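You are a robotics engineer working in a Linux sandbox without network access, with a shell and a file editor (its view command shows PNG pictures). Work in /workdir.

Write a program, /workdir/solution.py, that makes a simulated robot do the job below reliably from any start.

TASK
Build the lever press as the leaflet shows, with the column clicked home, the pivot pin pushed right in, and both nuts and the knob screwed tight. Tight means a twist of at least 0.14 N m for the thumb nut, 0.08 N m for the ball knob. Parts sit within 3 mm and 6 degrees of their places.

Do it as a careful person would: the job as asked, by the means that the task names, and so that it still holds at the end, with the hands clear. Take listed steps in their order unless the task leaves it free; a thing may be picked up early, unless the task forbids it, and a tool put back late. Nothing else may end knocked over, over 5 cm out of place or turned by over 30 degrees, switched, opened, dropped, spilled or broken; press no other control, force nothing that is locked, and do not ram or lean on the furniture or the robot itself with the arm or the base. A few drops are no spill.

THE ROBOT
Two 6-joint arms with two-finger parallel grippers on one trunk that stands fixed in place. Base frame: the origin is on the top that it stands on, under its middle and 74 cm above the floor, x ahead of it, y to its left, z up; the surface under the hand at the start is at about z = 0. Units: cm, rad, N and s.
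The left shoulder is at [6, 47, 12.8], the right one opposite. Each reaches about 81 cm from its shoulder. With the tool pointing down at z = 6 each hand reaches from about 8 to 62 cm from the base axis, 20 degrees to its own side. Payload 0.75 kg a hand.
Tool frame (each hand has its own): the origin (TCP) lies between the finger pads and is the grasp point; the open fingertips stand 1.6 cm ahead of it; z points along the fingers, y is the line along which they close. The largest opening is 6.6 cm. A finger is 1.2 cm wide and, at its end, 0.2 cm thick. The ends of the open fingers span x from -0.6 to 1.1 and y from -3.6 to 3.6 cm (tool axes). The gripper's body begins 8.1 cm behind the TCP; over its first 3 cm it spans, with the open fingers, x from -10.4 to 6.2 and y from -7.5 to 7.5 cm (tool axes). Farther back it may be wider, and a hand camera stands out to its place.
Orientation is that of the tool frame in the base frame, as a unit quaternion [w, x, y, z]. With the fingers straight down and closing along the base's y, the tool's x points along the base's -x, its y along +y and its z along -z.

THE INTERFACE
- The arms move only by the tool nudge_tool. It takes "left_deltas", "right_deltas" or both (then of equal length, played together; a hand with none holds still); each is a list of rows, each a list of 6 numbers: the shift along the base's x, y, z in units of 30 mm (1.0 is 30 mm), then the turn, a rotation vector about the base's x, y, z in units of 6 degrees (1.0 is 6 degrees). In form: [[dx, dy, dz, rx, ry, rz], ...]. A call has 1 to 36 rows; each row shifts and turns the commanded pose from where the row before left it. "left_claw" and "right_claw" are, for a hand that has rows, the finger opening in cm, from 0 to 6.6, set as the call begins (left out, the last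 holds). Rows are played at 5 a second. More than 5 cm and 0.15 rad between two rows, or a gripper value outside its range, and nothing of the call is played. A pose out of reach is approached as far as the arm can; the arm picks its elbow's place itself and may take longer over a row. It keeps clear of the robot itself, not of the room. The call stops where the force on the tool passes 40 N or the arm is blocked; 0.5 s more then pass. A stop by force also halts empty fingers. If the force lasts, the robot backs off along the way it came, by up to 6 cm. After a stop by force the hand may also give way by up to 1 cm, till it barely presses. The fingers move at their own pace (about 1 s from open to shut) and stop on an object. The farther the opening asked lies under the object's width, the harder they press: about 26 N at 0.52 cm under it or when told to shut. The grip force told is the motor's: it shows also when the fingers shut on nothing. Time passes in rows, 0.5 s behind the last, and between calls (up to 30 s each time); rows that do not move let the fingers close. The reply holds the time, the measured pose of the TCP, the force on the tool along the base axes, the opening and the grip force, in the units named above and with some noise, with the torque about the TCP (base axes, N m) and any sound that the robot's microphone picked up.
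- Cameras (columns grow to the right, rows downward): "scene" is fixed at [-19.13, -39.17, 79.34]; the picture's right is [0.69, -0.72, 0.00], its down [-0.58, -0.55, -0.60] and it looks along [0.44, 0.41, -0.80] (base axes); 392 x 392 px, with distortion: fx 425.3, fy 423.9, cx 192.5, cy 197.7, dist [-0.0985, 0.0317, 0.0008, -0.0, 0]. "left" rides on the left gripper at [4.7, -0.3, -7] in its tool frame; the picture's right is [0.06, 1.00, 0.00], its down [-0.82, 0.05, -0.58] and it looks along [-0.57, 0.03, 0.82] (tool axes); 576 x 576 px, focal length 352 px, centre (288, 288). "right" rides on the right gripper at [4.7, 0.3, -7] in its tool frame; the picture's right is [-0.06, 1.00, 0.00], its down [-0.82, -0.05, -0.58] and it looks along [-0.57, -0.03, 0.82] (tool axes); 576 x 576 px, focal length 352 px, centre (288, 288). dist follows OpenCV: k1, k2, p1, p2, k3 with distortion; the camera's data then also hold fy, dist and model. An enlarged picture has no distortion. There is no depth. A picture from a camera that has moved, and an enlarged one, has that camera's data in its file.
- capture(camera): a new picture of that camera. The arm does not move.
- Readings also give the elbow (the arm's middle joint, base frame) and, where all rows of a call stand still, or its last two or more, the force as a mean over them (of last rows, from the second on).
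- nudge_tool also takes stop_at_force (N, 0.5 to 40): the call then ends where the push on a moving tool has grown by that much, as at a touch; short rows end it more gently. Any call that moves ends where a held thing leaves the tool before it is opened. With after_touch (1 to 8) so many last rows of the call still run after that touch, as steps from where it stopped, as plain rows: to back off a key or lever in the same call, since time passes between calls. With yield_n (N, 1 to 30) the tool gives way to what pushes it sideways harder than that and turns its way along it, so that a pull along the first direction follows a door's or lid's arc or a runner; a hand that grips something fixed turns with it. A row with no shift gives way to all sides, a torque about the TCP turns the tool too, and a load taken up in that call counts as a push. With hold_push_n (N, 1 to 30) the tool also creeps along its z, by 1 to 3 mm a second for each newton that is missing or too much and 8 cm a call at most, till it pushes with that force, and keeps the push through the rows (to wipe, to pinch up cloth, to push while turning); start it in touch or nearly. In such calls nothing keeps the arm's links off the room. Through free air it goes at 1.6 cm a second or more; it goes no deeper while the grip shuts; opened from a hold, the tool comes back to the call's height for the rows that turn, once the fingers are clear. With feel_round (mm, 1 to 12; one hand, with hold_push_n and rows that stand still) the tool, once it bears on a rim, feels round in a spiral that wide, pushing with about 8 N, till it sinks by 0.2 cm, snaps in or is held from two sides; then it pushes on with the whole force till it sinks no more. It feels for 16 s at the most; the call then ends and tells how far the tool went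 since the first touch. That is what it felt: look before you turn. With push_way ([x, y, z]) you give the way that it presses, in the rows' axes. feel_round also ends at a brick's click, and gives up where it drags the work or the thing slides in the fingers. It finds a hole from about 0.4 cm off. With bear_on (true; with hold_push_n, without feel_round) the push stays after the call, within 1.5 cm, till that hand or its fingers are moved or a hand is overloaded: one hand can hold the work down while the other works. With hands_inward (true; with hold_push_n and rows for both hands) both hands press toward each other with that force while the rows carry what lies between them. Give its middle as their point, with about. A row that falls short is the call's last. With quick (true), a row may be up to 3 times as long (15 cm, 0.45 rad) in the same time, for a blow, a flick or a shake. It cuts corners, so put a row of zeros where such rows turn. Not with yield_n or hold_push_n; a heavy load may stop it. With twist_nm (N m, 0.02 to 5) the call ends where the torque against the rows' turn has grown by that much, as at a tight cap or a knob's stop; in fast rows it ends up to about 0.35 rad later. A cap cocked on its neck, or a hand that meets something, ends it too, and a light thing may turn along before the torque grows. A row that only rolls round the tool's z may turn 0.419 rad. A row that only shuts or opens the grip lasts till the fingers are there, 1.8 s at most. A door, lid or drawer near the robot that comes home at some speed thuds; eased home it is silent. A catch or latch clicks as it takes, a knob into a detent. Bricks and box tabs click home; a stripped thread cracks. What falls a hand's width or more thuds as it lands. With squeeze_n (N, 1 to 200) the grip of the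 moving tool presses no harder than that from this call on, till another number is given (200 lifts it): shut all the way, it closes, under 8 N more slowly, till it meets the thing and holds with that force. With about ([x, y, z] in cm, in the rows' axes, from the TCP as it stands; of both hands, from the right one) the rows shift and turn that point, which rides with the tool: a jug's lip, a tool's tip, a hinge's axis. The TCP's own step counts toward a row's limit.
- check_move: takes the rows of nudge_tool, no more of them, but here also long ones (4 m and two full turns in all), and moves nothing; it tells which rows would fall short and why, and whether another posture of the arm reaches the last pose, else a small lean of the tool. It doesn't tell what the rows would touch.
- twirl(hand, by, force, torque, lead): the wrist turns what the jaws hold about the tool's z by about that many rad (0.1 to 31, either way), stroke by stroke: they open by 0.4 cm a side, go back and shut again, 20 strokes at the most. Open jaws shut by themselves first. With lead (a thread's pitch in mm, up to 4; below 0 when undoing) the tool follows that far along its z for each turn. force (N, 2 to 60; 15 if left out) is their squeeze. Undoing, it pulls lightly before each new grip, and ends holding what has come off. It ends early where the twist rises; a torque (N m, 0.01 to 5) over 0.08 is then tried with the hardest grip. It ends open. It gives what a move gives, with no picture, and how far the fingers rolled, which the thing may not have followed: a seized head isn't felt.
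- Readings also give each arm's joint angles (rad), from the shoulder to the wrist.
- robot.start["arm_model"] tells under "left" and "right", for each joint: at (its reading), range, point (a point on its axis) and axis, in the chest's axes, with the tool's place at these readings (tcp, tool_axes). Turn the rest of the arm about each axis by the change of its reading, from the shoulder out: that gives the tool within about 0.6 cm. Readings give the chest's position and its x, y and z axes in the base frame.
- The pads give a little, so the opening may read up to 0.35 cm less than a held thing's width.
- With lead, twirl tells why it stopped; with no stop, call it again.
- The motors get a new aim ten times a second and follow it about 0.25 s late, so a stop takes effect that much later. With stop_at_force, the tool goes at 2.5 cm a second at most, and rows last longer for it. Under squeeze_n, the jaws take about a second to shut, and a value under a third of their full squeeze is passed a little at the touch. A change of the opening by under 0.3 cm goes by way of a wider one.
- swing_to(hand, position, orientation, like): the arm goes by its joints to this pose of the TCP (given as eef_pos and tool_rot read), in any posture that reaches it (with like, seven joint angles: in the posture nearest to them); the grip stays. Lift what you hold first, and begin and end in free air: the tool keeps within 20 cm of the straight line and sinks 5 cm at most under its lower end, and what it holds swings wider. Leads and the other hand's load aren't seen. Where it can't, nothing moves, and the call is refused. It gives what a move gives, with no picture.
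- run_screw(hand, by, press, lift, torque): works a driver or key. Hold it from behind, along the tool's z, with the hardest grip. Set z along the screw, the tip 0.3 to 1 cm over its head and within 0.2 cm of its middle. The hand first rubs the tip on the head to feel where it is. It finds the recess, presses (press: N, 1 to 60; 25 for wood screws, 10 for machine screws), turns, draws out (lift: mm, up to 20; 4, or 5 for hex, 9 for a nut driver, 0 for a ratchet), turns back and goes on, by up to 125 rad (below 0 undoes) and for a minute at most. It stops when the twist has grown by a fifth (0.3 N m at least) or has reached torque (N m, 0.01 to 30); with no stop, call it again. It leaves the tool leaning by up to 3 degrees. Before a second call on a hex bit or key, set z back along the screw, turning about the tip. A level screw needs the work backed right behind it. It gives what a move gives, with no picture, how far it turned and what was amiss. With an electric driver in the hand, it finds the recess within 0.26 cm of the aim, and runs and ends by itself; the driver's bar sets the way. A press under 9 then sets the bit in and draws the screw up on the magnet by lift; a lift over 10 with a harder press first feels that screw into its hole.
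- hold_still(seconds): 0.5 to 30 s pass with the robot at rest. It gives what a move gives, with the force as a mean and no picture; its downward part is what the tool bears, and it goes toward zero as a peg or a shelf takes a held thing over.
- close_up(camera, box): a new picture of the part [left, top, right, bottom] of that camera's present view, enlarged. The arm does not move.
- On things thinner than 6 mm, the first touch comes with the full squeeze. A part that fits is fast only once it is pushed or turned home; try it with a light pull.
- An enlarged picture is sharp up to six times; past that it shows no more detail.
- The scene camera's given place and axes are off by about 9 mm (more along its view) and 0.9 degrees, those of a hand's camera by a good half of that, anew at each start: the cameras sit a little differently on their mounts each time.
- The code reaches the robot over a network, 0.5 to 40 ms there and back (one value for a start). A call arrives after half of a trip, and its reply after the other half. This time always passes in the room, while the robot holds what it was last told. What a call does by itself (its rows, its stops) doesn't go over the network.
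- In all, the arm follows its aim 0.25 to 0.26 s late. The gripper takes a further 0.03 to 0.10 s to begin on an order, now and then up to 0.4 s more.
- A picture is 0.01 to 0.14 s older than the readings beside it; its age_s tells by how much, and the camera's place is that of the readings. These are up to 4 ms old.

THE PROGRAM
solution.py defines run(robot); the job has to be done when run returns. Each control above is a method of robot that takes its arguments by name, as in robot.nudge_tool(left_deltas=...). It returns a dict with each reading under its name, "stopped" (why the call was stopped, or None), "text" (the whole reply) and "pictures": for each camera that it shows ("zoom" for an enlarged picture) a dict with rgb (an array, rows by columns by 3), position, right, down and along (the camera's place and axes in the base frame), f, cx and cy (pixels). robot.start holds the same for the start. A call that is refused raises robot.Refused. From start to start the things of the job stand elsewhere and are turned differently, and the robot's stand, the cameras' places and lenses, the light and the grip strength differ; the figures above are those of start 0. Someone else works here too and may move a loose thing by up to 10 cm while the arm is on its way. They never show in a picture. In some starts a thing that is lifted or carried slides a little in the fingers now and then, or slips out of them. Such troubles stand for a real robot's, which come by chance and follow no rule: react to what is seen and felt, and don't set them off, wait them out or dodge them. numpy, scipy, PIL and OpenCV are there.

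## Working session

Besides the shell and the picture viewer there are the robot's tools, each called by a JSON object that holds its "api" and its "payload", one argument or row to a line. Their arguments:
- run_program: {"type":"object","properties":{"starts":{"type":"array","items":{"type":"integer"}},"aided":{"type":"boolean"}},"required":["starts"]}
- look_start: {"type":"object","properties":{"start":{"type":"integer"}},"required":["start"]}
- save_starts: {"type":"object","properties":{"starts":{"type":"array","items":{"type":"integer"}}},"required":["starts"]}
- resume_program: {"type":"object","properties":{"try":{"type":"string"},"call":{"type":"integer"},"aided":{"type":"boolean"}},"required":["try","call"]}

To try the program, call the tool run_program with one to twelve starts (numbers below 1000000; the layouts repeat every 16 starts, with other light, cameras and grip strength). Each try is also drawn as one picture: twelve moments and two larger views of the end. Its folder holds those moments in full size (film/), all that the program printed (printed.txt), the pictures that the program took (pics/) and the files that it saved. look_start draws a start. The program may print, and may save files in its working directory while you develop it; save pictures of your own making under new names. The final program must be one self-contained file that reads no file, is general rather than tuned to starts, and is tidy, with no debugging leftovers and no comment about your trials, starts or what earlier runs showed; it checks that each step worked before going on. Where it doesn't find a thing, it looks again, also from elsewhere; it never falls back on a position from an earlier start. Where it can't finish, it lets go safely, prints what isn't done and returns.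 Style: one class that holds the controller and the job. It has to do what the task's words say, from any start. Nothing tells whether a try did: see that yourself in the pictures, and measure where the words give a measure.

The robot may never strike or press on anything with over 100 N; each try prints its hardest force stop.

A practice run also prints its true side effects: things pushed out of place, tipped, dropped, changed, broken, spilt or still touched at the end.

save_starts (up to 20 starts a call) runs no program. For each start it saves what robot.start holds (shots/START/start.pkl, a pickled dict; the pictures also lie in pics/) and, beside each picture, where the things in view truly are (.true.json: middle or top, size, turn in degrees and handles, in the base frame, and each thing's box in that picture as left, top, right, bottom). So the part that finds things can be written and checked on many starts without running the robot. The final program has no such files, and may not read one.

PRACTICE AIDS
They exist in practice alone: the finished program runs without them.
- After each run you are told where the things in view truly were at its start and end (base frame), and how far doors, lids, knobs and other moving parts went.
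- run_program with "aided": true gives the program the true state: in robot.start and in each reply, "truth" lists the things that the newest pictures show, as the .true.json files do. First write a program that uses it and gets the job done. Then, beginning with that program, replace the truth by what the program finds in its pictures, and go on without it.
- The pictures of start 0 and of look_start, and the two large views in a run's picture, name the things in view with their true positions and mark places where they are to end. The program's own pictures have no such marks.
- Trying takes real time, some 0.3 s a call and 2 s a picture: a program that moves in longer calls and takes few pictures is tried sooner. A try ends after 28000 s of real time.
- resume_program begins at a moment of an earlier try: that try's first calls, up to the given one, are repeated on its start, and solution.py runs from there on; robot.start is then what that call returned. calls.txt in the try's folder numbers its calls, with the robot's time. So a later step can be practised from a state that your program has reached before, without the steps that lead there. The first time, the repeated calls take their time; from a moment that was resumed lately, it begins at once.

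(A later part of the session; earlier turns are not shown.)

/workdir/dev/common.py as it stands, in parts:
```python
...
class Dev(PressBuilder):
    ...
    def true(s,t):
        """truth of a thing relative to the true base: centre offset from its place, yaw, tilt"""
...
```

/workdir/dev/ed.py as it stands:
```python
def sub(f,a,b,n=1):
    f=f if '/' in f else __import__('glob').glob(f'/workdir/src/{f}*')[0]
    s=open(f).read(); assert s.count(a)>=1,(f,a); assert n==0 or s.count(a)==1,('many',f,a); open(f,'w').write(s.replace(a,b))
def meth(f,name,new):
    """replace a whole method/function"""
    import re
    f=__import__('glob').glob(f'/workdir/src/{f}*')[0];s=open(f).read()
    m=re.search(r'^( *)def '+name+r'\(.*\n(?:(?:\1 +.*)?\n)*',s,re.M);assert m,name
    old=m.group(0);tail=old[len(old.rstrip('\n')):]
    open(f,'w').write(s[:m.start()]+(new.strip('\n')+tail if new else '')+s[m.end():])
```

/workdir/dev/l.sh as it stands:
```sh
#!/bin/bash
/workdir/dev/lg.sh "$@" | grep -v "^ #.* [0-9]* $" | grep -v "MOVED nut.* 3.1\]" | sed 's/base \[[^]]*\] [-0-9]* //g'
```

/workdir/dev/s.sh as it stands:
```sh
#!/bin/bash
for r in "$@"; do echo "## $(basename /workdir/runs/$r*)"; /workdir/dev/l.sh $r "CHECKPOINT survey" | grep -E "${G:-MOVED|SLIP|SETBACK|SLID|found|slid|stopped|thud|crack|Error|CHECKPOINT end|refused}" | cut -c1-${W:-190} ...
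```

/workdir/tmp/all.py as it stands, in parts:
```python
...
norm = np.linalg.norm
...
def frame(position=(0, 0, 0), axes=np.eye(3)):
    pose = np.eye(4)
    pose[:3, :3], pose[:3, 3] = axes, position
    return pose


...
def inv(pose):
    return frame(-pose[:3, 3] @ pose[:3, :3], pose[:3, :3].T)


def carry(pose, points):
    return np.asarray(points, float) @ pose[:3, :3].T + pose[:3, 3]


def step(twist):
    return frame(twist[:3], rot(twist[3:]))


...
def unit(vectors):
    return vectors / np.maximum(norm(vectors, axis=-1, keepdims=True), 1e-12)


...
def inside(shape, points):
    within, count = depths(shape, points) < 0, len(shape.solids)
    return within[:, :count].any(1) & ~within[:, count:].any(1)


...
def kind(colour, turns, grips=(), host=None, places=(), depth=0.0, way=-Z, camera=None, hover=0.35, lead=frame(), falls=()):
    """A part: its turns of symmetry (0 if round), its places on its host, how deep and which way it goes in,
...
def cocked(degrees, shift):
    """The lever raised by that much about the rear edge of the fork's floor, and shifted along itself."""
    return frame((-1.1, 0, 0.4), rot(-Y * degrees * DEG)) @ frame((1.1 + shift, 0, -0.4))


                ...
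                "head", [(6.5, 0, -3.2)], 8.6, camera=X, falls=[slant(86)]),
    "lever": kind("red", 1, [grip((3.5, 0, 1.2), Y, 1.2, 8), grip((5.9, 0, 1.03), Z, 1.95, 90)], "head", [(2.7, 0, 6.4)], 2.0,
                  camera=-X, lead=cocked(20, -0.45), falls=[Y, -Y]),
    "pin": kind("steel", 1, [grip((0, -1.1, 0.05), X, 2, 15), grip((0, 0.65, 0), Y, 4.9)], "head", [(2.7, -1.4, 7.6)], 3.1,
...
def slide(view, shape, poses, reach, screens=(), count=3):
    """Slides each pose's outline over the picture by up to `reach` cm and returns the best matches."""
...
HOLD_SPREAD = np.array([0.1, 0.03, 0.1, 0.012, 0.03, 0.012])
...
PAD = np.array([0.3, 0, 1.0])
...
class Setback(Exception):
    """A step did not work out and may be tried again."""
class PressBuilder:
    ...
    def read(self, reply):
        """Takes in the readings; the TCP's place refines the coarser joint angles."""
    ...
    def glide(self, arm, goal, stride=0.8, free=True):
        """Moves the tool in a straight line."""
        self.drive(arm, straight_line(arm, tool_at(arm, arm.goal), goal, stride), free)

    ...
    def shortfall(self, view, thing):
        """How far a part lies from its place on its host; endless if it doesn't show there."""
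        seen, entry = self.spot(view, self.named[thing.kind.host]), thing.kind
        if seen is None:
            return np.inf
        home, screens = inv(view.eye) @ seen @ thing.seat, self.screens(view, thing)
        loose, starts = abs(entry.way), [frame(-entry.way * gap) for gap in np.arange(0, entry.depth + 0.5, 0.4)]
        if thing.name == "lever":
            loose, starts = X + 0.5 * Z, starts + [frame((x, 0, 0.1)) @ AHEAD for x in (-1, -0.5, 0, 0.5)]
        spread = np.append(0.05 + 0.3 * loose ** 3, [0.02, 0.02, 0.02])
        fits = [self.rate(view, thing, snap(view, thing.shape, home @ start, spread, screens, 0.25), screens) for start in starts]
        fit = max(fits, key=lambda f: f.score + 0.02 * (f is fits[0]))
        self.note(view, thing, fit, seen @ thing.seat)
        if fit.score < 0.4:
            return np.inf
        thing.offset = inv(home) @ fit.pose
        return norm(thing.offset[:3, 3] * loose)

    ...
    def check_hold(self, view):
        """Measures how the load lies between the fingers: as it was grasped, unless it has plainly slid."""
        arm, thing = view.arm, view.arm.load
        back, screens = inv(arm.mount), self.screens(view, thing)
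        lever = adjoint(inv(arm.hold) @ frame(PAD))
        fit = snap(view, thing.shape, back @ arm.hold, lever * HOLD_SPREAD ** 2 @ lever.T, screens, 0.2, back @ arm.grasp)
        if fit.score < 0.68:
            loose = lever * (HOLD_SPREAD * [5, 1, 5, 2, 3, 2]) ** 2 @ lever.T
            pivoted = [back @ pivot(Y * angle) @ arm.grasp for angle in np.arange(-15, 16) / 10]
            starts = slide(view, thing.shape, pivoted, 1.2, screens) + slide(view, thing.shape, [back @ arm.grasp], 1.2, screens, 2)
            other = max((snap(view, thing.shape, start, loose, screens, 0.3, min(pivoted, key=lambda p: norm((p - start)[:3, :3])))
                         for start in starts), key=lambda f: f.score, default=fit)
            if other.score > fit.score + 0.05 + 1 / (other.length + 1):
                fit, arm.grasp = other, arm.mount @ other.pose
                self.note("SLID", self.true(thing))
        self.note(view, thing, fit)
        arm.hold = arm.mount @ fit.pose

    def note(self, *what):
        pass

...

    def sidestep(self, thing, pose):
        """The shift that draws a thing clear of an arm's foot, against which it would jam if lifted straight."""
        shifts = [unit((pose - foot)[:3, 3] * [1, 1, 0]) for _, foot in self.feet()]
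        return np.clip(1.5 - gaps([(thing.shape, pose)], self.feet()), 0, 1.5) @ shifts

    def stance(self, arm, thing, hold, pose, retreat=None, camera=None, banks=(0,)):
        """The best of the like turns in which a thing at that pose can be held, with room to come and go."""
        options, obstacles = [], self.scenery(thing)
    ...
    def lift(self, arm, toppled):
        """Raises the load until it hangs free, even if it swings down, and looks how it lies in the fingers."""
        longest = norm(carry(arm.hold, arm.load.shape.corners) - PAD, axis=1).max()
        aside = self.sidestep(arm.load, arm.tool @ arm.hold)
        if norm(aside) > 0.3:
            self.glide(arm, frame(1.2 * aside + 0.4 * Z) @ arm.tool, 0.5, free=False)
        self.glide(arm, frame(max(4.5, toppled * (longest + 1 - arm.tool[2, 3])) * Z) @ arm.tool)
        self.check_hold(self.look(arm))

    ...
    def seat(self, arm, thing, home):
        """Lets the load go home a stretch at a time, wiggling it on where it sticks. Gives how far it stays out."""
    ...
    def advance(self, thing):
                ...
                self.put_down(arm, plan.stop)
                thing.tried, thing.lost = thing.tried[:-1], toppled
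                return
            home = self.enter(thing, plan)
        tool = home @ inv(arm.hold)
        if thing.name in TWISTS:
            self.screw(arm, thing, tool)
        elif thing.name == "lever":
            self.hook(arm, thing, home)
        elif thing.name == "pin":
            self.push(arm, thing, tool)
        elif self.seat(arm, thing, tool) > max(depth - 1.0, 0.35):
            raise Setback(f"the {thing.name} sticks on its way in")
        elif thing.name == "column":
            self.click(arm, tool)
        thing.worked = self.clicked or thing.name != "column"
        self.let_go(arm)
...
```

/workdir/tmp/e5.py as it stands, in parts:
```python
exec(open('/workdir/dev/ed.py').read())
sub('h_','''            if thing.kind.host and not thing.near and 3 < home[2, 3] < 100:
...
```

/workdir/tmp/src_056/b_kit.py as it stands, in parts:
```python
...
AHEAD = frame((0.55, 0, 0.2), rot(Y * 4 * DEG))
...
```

```bash
cd /workdir
cat > tmp/e.py <<'E'
exec(open('/workdir/dev/ed.py').read())
sub('b_','lead=cocked(20, -0.45)','lead=frame(0.2 * Z) @ cocked(6, -0.45)')
sub('b_','''Y, 1.2, 8), grip''','''Y, 1.2, 4), grip''')
sub('f_','''[frame((x, 0, 0.1)) @ AHEAD for x in (-1, -0.5, 0, 0.5)]''','''[step([x, 0, 0.3, 0, 0.08, 0]) for x in (-0.8, -0.4, 0.4, 0.8)]''')
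meth('g_','sidestep','''
    def sidestep(self, thing, pose):
        """The shift that draws a thing away from an arm's shoulder, close to which it can't be lifted straight."""
        offsets = np.vstack([carry(pose, thing.shape.skin) - arm.shoulder for arm in self.arms]) * [1, 1, 0]
        nearest = offsets[np.argmin(norm(offsets, axis=1))]
        return unit(nearest) * np.clip(13 - norm(nearest), 0, 2.5)
''')
sub('g_','''            self.glide(arm, frame(1.2 * aside + 0.4 * Z) @ arm.tool, 0.5, free=False)''','''            self.glide(arm, frame(aside + 0.6 * Z) @ arm.tool, 0.5, free=False)''')
meth('h_','hook','''
    def hook(self, arm, thing, home):
        """Lowers the lever tail first behind its place, draws it on until its notch catches on the fork, and lays it down.
        The hand does not turn back with it, so the drag of the pads keeps its tail down."""
        tool, pad = home @ cocked(18, -0.45) @ inv(arm.hold), carry(inv(arm.hold), PAD)
        self.glide(arm, frame(0.5 * Z) @ tool, 0.3, free=False)
        self.note("cocked", carry(inv(home), carry(arm.tool, PAD)) - carry(cocked(18, -0.45), pad), self.true(thing))
        if self.seat(arm, thing, tool) > 0.4:
            raise Setback("the lever sticks in the fork")
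        for stage in (cocked(13, 0.25), cocked(6, 0.25), cocked(-1, 0.1)):
            self.glide(arm, frame(carry(home @ stage, pad) - carry(tool, PAD)) @ tool, 0.15, free=False)
            self.note("hook", carry(inv(home), carry(arm.tool, PAD)) - carry(stage, pad), self.true(thing))
''')
sub('h_','self.hook(arm, thing, home)','self.hook(arm, thing, home @ inv(thing.kind.lead))')
sub('f_','''slide(view, thing.shape, pivoted, 1.2, screens) + slide(view, thing.shape, [back @ arm.grasp], 1.2, screens, 2)''','''slide(view, thing.shape, pivoted, reach, screens) + slide(view, thing.shape, [back @ arm.grasp], reach, screens, 2)''')
sub('f_','''            loose = lever * (HOLD_SPREAD * [5, 1, 5, 2, 3, 2]) ** 2 @ lever.T
''','''            loose, reach = lever * (HOLD_SPREAD * [5, 1, 5, 2, 3, 2]) ** 2 @ lever.T, 1.2 if fit.score > 0.4 else 2.2
''')
E
python3 tmp/e.py; python3 build.py hk; for s in 27 29; do dev/l.sh 057_start$s "SETBACK the lever has slid" "===== lever" | cut -c1-170; done; dev/l.sh 057_start23 "===== column" "SETBACK" | cut -c1-170;  for s in 19 30; do dev/s.sh 057_start$s; done
```

```text
 SETBACK the lever has slid in the fingers
 fit#377 lever held 0.84 len 34 [0.01 -0.01 -0.05] [-0.04 -0.2 -0.01]
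 fit#383 lever 0.89 len 26 [-0.11 0.08 -0.02] [0.03 0.13 0.15]
 fit#390 head 0.71 len 66 [-0.19 0.03 0.07] [-0.45 1. -0.52]
 fit#390 ram 0.76 len 12 [0.09 0.04 -0.04] [0.13 -0.04 -0.02]
 gap [0.04] TRUE [0.08 0.15 -0.1] yaw 59 tilt 1 z [7.1, 16.7] 0
 ===== lever right 2.6 (0, 8) False False
 SETBACK the lever has slid in the fingers
 fit#434 lever held 0.84 len 20 [0.01 -0. -0.02] [-0.22 -0.08 -0.07]
 fit#440 lever 0.89 len 24 [0.11 0.03 0.05] [-0.01 0.02 -0.03]
 fit#447 head 0.78 len 65 [-0.03 0.03 0.21] [0.06 0.8 -0.37]
 fit#447 ram 0.79 len 12 [0.01 0.01 -0.05] [0.15 0.11 0.01]
 gap [0.05] TRUE [-0.05 -0. -0.1] yaw -120 tilt 1 z [7.1, 16.7] 0
 ===== lever right 4.2 (0, -8) False False
 ===== column left 3.2 (0, 16) False False
 fit#74 column 0.66 len 29 [-0.03 0.03 -0.19] [0.02 0.18 -0.16]
 fit#77 column 0.64 len 26 [0.03 0. 0.] [0.31 -0.42 0.08]
 fit#81 column 0.68 len 27 [0.01 0. -0.06] [0.15 -0.3 -0.42]
 took [0.19 0.1 -0.21] 2.32
 SETBACK the fingers missed the column
 ===== column left 3.5 (0, 0) [0. 0. 1. 11. 6. -0.] False
 fit#109 column 0.62 len 36 [0.01 0.02 0.11] [-0.41 -0.22 0.13]
 fit#112 column 0.75 len 29 [0.02 -0.01 0.04] [0.08 -0.09 -0.06]
 fit#116 column 0.79 len 29 [0. 0.01 0.01] [0.06 0.07 -0.06]
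 took [-0.21 -0.16 -0.14] 1.52
 fit#119 column held 0.76 len 27 [0.04 -0.01 0.03] [-0.1 -0.25 0.25]
 fit#123 column held 0.77 len 27 [-0. 0. -0.02] [0.1 0.01 -0.01]
 fit#129 column 0.73 len 29 [-0.22 -0.1 0.07] [-0.01 0.01 0.18]
 ===== column right 1.3 (0, -8) False False
 fit#135 column 0.73 len 38 [-0.05 -0.17 0.09] [0.11 0.45 0.04]
 fit#138 column 0.73 len 30 [-0.01 0.01 0.08] [0.02 -0.03 -0.13]
 fit#142 column 0.77 len 28 [0.01 -0.05 0.03] [0.14 -0. 0.]
 took [-0.1 0.14 -0.33] 1.56
 fit#145 column held 0.82 len 26 [-0.12 -0.01 0.] [0.01 0.71 0.02]
 fit#148 column held 0.79 len 26 [0.01 0.02 -0.] [0.22 -0.07 -0.12]
 fit#148 base 0.72 len 78 [0.19 0.08 -0.13] [0.67 -0.83 -0.51]
 fit#151 column held 0.76 len 26 [-0.02 0. -0.] [0.01 0.1 0.06]
 fit#151 base 0.74 len 65 [-0.21 -0.14 0.28] [-0.22 0.99 0.15]
 settled [-0.04 0.02 2.74] TRUE [0.03 0.05 2.68] yaw -180 tilt 0 z [4.1, 15.4] 0
 entered [-0. 0.09 2.18] TRUE [0.03 0.05 2.18] yaw -180 tilt 0 z [3.6, 14.8] 0
 entered [0.07 0.09 1.85] TRUE [0.03 0.05 1.79] yaw -180 tilt 1 z [3.2, 14.5] 0
 fit#162 column held 0.78 len 23 [0. 0.23 -0.] [1.34 -0.02 0.11]
 entered [-0.11 -0.05 1.85] TRUE [0.03 0.05 1.79] yaw -180 tilt 1 z [3.2, 14.5] 0
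 left [-0.06 0.03 0.2] TRUE [0.03 0.05 0.18] yaw -180 tilt 0 z [1.6, 12.8] 0
 #164 r t=270 3 [11. -9.2 12.11] F [-1.1 1.4 16.3] w 1.56 33 heard: snap
 left [-0.03 0.04 0.02] TRUE [0.03 0.05 -0.02] yaw -180 tilt 0 z [1.4, 12.7] 0
 fit#172 base 0.67 len 96 [-0.08 -0.12 0.15] [0.26 0.12 0.21]
 fit#172 column 0.72 len 36 [-0.01 0. 0.07] [0.32 -0.46 -0.38]
 gap [0.07] TRUE [0.03 0.05 -0.02] yaw -180 tilt 0 z [1.4, 12.7] 0
CHECKPOINT column real 370 cpu 86 172
 ===== head left 5.4 (0, 0) [0. 0. 1. 9.38 11.81 -0.] False
 fit#189 head 0.70 len 71 [-0.01 0.02 -0.07] [0.03 -0.04 0.27]
 fit#192 head 0.75 len 63 [-0.06 -0. 0.09] [0.01 0.25 -0.06]
 fit#198 head 0.75 len 62 [-0. -0. 0.03] [0.07 0.04 -0.1]
 took [-0.05 0.01 -0.19] 2.76
 fit#201 head held 0.79 len 62 [0.04 0.07 -0.01] [0.63 -0.13 0.02]
 fit#204 head held 0.77 len 62 [-0. 0. 0.01] [0. 0.02 -0.05]
 fit#210 head 0.72 len 71 [-0.08 -0.19 -0.01] [0.03 -0.04 0.09]
 ===== head right 3.2 (0, 16) False False
 fit#218 head 0.75 len 72 [0.08 -0.1 0.23] [-0.24 0.12 0.03]
 fit#221 head 0.75 len 75 [0.01 0. -0.02] [0.08 0.13 0.03]
 fit#223 head 0.77 len 77 [-0. -0. -0.04] [0.01 0.04 -0.06]
 took [0.06 -0.04 0.05] 2.77
 fit#226 head held 0.77 len 77 [0.02 0.01 0.01] [0.03 0.1 -0.22]
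 fit#230 head held 0.76 len 77 [0. 0. -0.01] [-0.04 -0.11 -0.02]
 fit#230 column 0.79 len 20 [-0.14 0.03 -0.16] [0.01 0.07 0.2]
 fit#233 head held 0.74 len 77 [0. 0.02 -0.] [0.09 -0.04 -0.21]
 fit#233 column 0.60 len 9 [0. -0.06 -0.04] [0.25 0.01 0.04]
 settled [-0.03 -0. 2.49] TRUE [0.05 0.05 2.] yaw 1 tilt 1 z [12.3, 21.2] 0
 entered [-0.06 -0. 1.58] TRUE [0.19 0.06 0.9] yaw 0 tilt 3 z [11.1, 20.4] 0
 entered [-0.06 -0. 1.58] TRUE [0.19 0.06 0.9] yaw 0 tilt 3 z [11.1, 20.4] 0
 SLID TRUE [0.19 0.06 0.9] yaw 0 tilt 3 z [11.1, 20.4] 0
 fit#237 head held 0.69 len 68 [0.02 0. -0.13] [0.07 2.51 0.09]
 entered [-0.05 0.01 1.45] TRUE [0.19 0.06 0.9] yaw 0 tilt 3 z [11.1, 20.4] 0
 left [0.02 -0.09 0.41] TRUE [-0.02 -0.03 0.] yaw 0 tilt 0 z [10.4, 19.2] 0
 fit#240 head held 0.68 len 66 [-0.01 -0.01 -0.05] [-0.07 0.23 -0.1]
 wiggled [0.01 -0.05 0.39] TRUE [-0.02 -0.03 0.] yaw 0 tilt 0 z [10.4, 19.2] 0
 left [0.02 -0.05 0.39] TRUE [-0.02 -0.03 0.] yaw 0 tilt 0 z [10.4, 19.2] 0
 fit#243 head held 0.69 len 65 [-0.01 0. 0.01] [0.02 0.06 0.03]
 wiggled [0.02 -0.03 0.39] TRUE [-0.02 -0.03 0.] yaw 0 tilt 0 z [10.4, 19.2] 0
 left [0.04 -0.05 0.39] TRUE [-0.02 -0.03 0.] yaw 0 tilt 0 z [10.4, 19.2] 0
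 fit#246 head held 0.74 len 68 [-0.12 -0.01 0.12] [-0.05 0.75 0.09]
 wiggled [0.05 0.02 0.37] TRUE [0.05 0.05 0.] yaw 0 tilt 1 z [10.3, 19.2] 0
 fit#254 column 0.71 len 15 [0.01 0.05 0.1] [0.12 0.28 -1.34]
 fit#254 head 0.75 len 93 [0.04 -0.07 0.09] [-0.05 0.77 1.08]
 gap [0.09] TRUE [0.05 0.05 0.] yaw 0 tilt 1 z [10.3, 19.3] 0
CHECKPOINT head real 430 cpu 88 254
 ===== bush right 5.9 (0, -16) False False
 fit#260 bush 0.71 len 30 [0.02 0. -0.22] [-0.4 0.01 -0.38]
 fit#263 bush 0.75 len 30 [0.01 -0.03 0.04] [-0.19 0.07 0.]
 fit#265 bush 0.76 len 30 [-0.02 -0.03 0.05] [-0.18 0. 0.01]
 took [0.02 -0.06 -0.04] 2.39
 fit#268 bush held 0.75 len 27 [0. 0.02 -0.02] [-0.01 -0.18 -0.]
 SLIP bush #273 [-0.12 -0.7 0.06] tool [16. -4. 19.] at [15.3, -4.1, 16.7] tilt 0 w 2.39
 fit#274 bush held 0.76 len 27 [0. 0.05 0.05] [0.2 0.15 0.04]
 fit#274 head 0.74 len 48 [0.02 -0.11 0.16] [0.17 1.26 1.09]
 fit#277 bush held 0.77 len 27 [-0. -0.02 -0.01] [-0.22 -0.05 -0.01]
 fit#277 head 0.70 len 51 [-0.02 -0. 0.01] [0.08 -0.21 -0.15]
 settled [0.06 -0.02 2.62] TRUE [0.08 -0.09 2.65] yaw -126 tilt 2 z [13.0, 16.8] 0
 entered [-0.03 0.02 1.65] TRUE [0.06 0.05 1.65] yaw -126 tilt 2 z [12.0, 15.8] 0
 entered [-0.03 0.02 1.65] TRUE [0.06 0.05 1.65] yaw -126 tilt 2 z [12.0, 15.8] 0
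 fit#285 bush held 0.76 len 24 [0.01 0.07 0.03] [0.66 -0.23 -0.03]
 entered [0.03 0.06 1.69] TRUE [0.06 0.05 1.65] yaw -126 tilt 2 z [12.0, 15.8] 0
 left [-0.02 0.06 0.12] TRUE [0.06 0.05 0.15] yaw -126 tilt 2 z [10.5, 14.3] 0
 fit#297 head 0.79 len 50 [-0.07 0.07 0.22] [0.12 1.17 0.]
 fit#297 bush 0.64 len 22 [0.03 0.01 -0.08] [-1.4 0.45 -0.11]
 gap [0.08] TRUE [0.06 0.05 -0.05] yaw -126 tilt 1 z [10.3, 14.0] 0
CHECKPOINT bush real 460 cpu 94 297
 ===== spring right 2.1 (0, 0) False False
 fit#304 spring 0.78 len 16 [-0.06 -0.13 0.13] [-0.02 0.29 0.74]
 fit#307 spring 0.70 len 16 [-0.01 0.01 -0.02] [-0.01 -0.07 0.]
 fit#311 spring 0.68 len 16 [-0.01 -0.01 -0.01] [0.04 -0.06 -0.]
 took [-0.05 0.06 -0.13] 1.88
 fit#314 spring held 0.73 len 15 [0.02 -0.01 0.07] [-2.06 0.26 0.01]
 fit#319 spring held 0.71 len 15 [0.01 0.02 0.04] [-0.03 -0.4 -0.02]
 fit#319 head 0.74 len 43 [-0.12 -0.02 0.11] [0.23 0.61 -0.06]
 fit#322 spring held 0.70 len 15 [0. 0.04 0.02] [1.23 -0.07 0.01]
 fit#322 head 0.74 len 37 [0.05 -0.01 0.05] [0.02 0.16 0.22]
 settled [0.03 -0.03 0.99] TRUE [-0.08 0.04 0.7] yaw -73 tilt 0 z [14.3, 16.5] 0
 entered [0.04 0.04 0.14] TRUE [-0.01 0.11 0.] yaw -75 tilt 4 z [13.5, 15.8] 0
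 entered [0.04 0.04 0.14] TRUE [-0.01 0.11 0.] yaw -75 tilt 4 z [13.5, 15.8] 0
 fit#326 spring held 0.70 len 15 [-0.02 -0.18 -0.04] [-1.59 0.52 -0.03]
 entered [-0.11 -0.06 0.1] TRUE [-0.01 0.11 0.] yaw -75 tilt 4 z [13.5, 15.8] 0
 fit#334 head 0.83 len 53 [-0.03 0.04 0.21] [0.24 1.19 0.13]
 fit#334 spring 0.64 len 14 [0.01 0.02 -0.1] [-1.22 0.27 0.03]
 gap [0.1] TRUE [0.06 0.05 -0.1] yaw -75 tilt 1 z [13.5, 15.7] 0
CHECKPOINT spring real 482 cpu 96 334
 ===== ram right 2.8 (0, 0) False False
 fit#338 ram 0.56 len 14 [0.04 0. -0.01] [-0.14 0.16 -0.34]
 fit#341 ram 0.71 len 12 [-0. -0.03 -0.06] [0.08 0.08 -0.]
 fit#345 ram 0.76 len 13 [0.03 0.02 0.01] [0.09 0. -0.]
 took [-0.11 0.09 -0.2] 2.09
 fit#348 ram held 0.72 len 14 [-0.14 0.01 -0.02] [0.1 0.85 0.01]
 SLIP ram #353 [-0.48 -0.56 0.05] tool [14. -2. 28.] at [13.4, -1.7, 22.5] tilt 0 w 2.09
 fit#354 ram held 0.71 len 14 [-0.01 -0.01 0.03] [-0.1 0.12 -0.04]
 fit#354 head 0.68 len 36 [-0.17 -0.01 -0.04] [0.54 0.58 0.01]
 fit#357 ram held 0.74 len 14 [0.01 0.02 0.02] [0.05 -0.09 0.04]
 fit#357 head 0.71 len 25 [0.03 0.03 0.01] [-0.17 -0.14 -0.02]
 settled [0.02 0.04 8.93] TRUE [-0.01 0.11 8.8] yaw 75 tilt 0 z [16.0, 25.6] 0
 entered [-0.03 0.08 7.95] TRUE [-0.01 0.11 7.8] yaw 75 tilt 0 z [15.0, 24.6] 0
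 entered [-0.03 0.08 7.95] TRUE [-0.01 0.11 7.8] yaw 75 tilt 0 z [15.0, 24.6] 0
 fit#367 ram held 0.72 len 14 [0.01 0.02 0.01] [0.09 -0.06 0.]
 entered [-0.01 0.09 7.96] TRUE [-0.01 0.11 7.8] yaw 75 tilt 0 z [15.0, 24.6] 0
 left [-0.02 -0.08 6.61] TRUE [-0.08 0.04 6.5] yaw 75 tilt 1 z [13.7, 23.3] 0
 left [-0.05 -0.03 5.15] TRUE [-0.01 0.11 5.] yaw 75 tilt 1 z [12.2, 21.8] 0
 left [-0.05 0.02 3.71] TRUE [-0.01 0.11 3.6] yaw 75 tilt 1 z [10.7, 20.4] 0
 left [-0.05 -0.01 2.19] TRUE [-0.01 0.11 2.] yaw 75 tilt 1 z [9.2, 18.9] 0
 left [-0.05 -0.03 0.85] TRUE [-0.01 0.11 0.7] yaw 75 tilt 1 z [7.9, 17.5] 0
 left [-0.03 0.02 0.09] TRUE [-0.01 0.11 -0.1] yaw 75 tilt 1 z [7.1, 16.8] 0
 fit#382 head 0.78 len 51 [0.04 0.06 0.2] [-0.05 1.26 0.04]
 fit#382 ram 0.72 len 13 [-0. 0.05 0.] [0.64 -0.02 0.02]
 gap [0.] TRUE [-0.01 0.11 -0.1] yaw 75 tilt 1 z [7.1, 16.7] 0
CHECKPOINT ram real 509 cpu 98 382
CHECKPOINT pre real 509 cpu 98 382
 TRIAL 0 [0 0 0]
 ===== lever right 1.7 (0, 8) False False
 fit#386 lever 0.79 len 41 [-0.02 0.05 -0.02] [-0.86 -0.22 -0.09]
 fit#389 lever 0.82 len 28 [0.05 0.02 -0.02] [0.07 0.18 -0.1]
 fit#391 lever 0.81 len 26 [0.08 -0. 0.03] [0.09 0.09 -0.]
 took [0.07 0.11 -0.11] 1.16
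 fit#394 lever held 0.86 len 26 [0.1 0.01 -0.08] [0.39 0.19 -0.16]
 SLIP lever #398 [0.25 0.7 0.13] tool [15. -9. 24.] at [15.1, -8.5, 23.7] tilt 20 w 1.16
 fit#399 lever held 0.86 len 26 [-0.05 -0. -0.03] [-0.12 -0.42 0.03]
 fit#399 head 0.75 len 49 [-0.17 -0.03 0.19] [0.37 1.33 1.13]
 fit#402 lever held 0.82 len 26 [-0.01 0. 0.09] [-0.03 0.6 -0.04]
 fit#402 head 0.78 len 13 [0.01 0.04 -0.08] [0.03 0.23 -0.78]
 settled [-0.04 -0. 2.44] TRUE [-1.15 0.13 3.9] yaw 0 tilt 19 z [18.7, 25.9] 0
 entered [-0.13 0.12 1.63] TRUE [-1.09 0.21 3.1] yaw 0 tilt 15 z [18.3, 24.7] 0
 entered [-0.13 0.12 1.63] TRUE [-1.09 0.21 3.1] yaw 0 tilt 15 z [18.3, 24.7] 0
 fit#406 lever held 0.81 len 25 [-0.07 -0.01 0.25] [-0.08 4.05 0.11]
 entered [-0.24 0.01 1.84] TRUE [-1.09 0.21 3.1] yaw 0 tilt 15 z [18.3, 24.7] 0
 fit#410 lever held 0.86 len 25 [-0. -0. -0.1] [0.04 -0.63 0.04]
 fit#410 head 0.70 len 45 [-0.05 0.02 0.13] [0.24 1.31 -0.09]
 fit#413 lever held 0.83 len 25 [-0.01 0. 0.05] [0.02 0.34 -0.]
 fit#413 head 0.73 len 11 [-0.01 -0.02 -0.03] [-0.07 0.21 -0.55]
 settled [-0. 0.02 2.32] TRUE [-1.15 0.13 3.8] yaw 1 tilt 18 z [18.7, 25.8] 0
 entered [-0.13 -0.05 1.08] TRUE [-1.15 0.13 2.6] yaw 1 tilt 18 z [17.4, 24.5] 0
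 entered [-0.13 -0.05 1.08] TRUE [-1.15 0.13 2.6] yaw 1 tilt 18 z [17.4, 24.5] 0
 fit#421 lever held 0.81 len 25 [-0.01 0.01 0.07] [-0.07 0.44 -0.08]
 entered [-0.16 -0.07 1.14] TRUE [-1.15 0.13 2.6] yaw 1 tilt 18 z [17.4, 24.5] 0
 left [0.06 0.03 -0.4] TRUE [-0.94 0.08 1.] yaw 0 tilt 13 z [16.4, 22.5] 0
 hook [-0.2 0.11 0.03] TRUE [-0.37 0.13 1.2] yaw 1 tilt 14 z [16.5, 22.7] 0
 hook [-0.21 0.06 0.07] TRUE [-0.09 0.15 0.7] yaw 1 tilt 7 z [16.6, 21.5] 0
 hook [-0.06 0. 0.1] TRUE [0.13 0.1 -0.] yaw 1 tilt 1 z [16.8, 20.1] 0
 fit#432 head 0.78 len 60 [-0.04 0.11 0.18] [0.24 1.36 -0.99]
Traceback (most recent call last):
 File "solution.py", line 2023, in run
 b.enter=e;L.done=False;L.tried=[];log(' TRIAL',k,err);b.build()
 ~~~~~~~^^
 File "solution.py", line 1865, in build
 self.advance(thing)
 ~~~~~~~~~~~~^^^^^^^
 File "solution.py", line 1800, in advance
 self.inspect(thing)
 ~~~~~~~~~~~~^^^^^^^
 File "solution.py", line 1333, in inspect
 found.append(self.shortfall(view, thing))
 ~~~~~~~~~~~~~~^^^^^^^^^^^^^
 File "solution.py", line 1318, in shortfall
 loose, starts = X + 0.5 * Z, starts + [frame((x, 0, 0.1)) @ AHEAD for x in (-1, -0.5, 0, 0.5)]
 ^^^^^
NameError: name 'AHEAD' is not defined

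CHECKPOINT end real 540 cpu 100 432
## 057_start19
 slid 6 [0.77 0.24 0.25] 0.6896288059935163
 SLIP column #84 [0.21 -1.27 0.09] tool [23. 0. 24.] at [24.1, -0.8, 19.3] tilt 11 w 1.55
 SLIP head #154 [0.97 -0.66 0.31] tool [20. -5. 22.] at [20.3, -5.2, 18.5] tilt 0 w 2.78
 MOVED spring #276..277 [23.3 -10.5 1.1] 138.0 -> [24.2 -16.2 1.1] 139.0 tilt 0 tools [22. 38. 27.] [24. -11. 10.]
 SETBACK the spring is not where it was
 MOVED spring #278..279 [24.2 -16.3 1.1] 139.0 -> [24.6 -19.1 1.1] 141.0 tilt 0 tools [22. 38. 27.] [24. -11. 7.]
 found spring 0.67 [24.36 -19.02 1.1] [-0. -0. 1.]
 found truly [24.6, -19.1, 1.1] yaw 141.0 tilt 0 believed tilt 0
 SLID TRUE [-0.84 0.12 2.9] yaw 0 tilt 12 z [18.4, 24.2] 0
 found.append(self.shortfall(view, thing))
NameError: name 'AHEAD' is not defined
CHECKPOINT end real 522 cpu 98 432
## 057_start30
 SLIP column #64 [-1.01 -0.4 -0.08] tool [18. 4. 17.] at [17.7, 4.7, 11.7] tilt 0 w 1.52
 #146 l t=190 7 [19.64 41.56 9.26] F [0.5 0.1 4.7] w 2.18 32 stopped in row 7 (left hand): the force on the tool passed its limit at 40 N (the readings are from after the stop)
 SETBACK the left arm was stopped on its way
 SLIP head #157 [-1.78 1.12 -1.05] tool [8. 13. 8.] at [6.8, 12.6, 5.0] tilt 13 w 2.18
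 #160 l t=204 6 [10.28 12.26 7.33] F [1.2 -1.6 -3.1] w 2.18 33 stopped in row 6 (left hand): the force on the tool passed its limit at 40 N (the readings are from after the stop)
 MOVED head #162..163 [7.5 11.7 4.7] -120.0 -> [5.7 12.7 4.4] -120.0 tilt 0 tools [9. 12. 7.] [23. -38. 27.]
 SETBACK the head is not where it was
 found head 0.74 [6.48 12.59 4.4] [0. -0. 1.]
 found truly [5.7, 12.7, 4.4] yaw -120.0 tilt 0 believed tilt 0
 MOVED bush #255..256 [7.6 -21.2 1.9] -52.0 -> [0.7 -27.5 1.1] 71.0 tilt 81 tools [22. 37. 27.] [23. -38. 27.]
 SETBACK the bush is not where it was
 found bush 0.73 [0.88 -27.99 1.19] [-0.99 -0. 0.17]
 found truly [0.7, -27.5, 1.1] yaw 71.0 tilt 81 believed tilt 80
 SLIP bush #408 [-0.33 1.03 -0.01] tool [29. -1. 5.] at [28.2, 0.8, 4.3] tilt 80 w 2.51
 found bush 0.75 [29.19 0.23 1.19] [-0.99 -0. 0.17]
 found truly [28.3, 0.9, 1.1] yaw 4.0 tilt 81 believed tilt 80
 found bush 0.75 [29.11 0.01 1.19] [-0.99 -0. 0.17]
 found truly [28.3, 0.8, 1.1] yaw 34.0 tilt 81 believed tilt 80
 SLIP bush #529 [-1.13 1.05 -0.44] tool [19. -3. 19.] at [18.1, -2.3, 16.4] tilt 0 w 2.53
 SLIP lever #663 [-1.4 0.15 0.35] tool [8. 6. 25.] at [7.0, 5.2, 24.3] tilt 1 w 1.18
 found.append(self.shortfall(view, thing))
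NameError: name 'AHEAD' is not defined
CHECKPOINT end real 620 cpu 111 713
```

```bash
cd /workdir; ls; wc -l src/*.py
```

```text
build.py
data
dev
pics
runs
shots
solution.py
src
start0
tmp
   185 src/a_geom.py
   126 src/b_kit.py
   254 src/c_vision.py
   185 src/d_arm.py
   204 src/e_control.py
   426 src/f_sight.py
   287 src/g_plan.py
   222 src/h_steps.py
  1889 total
```

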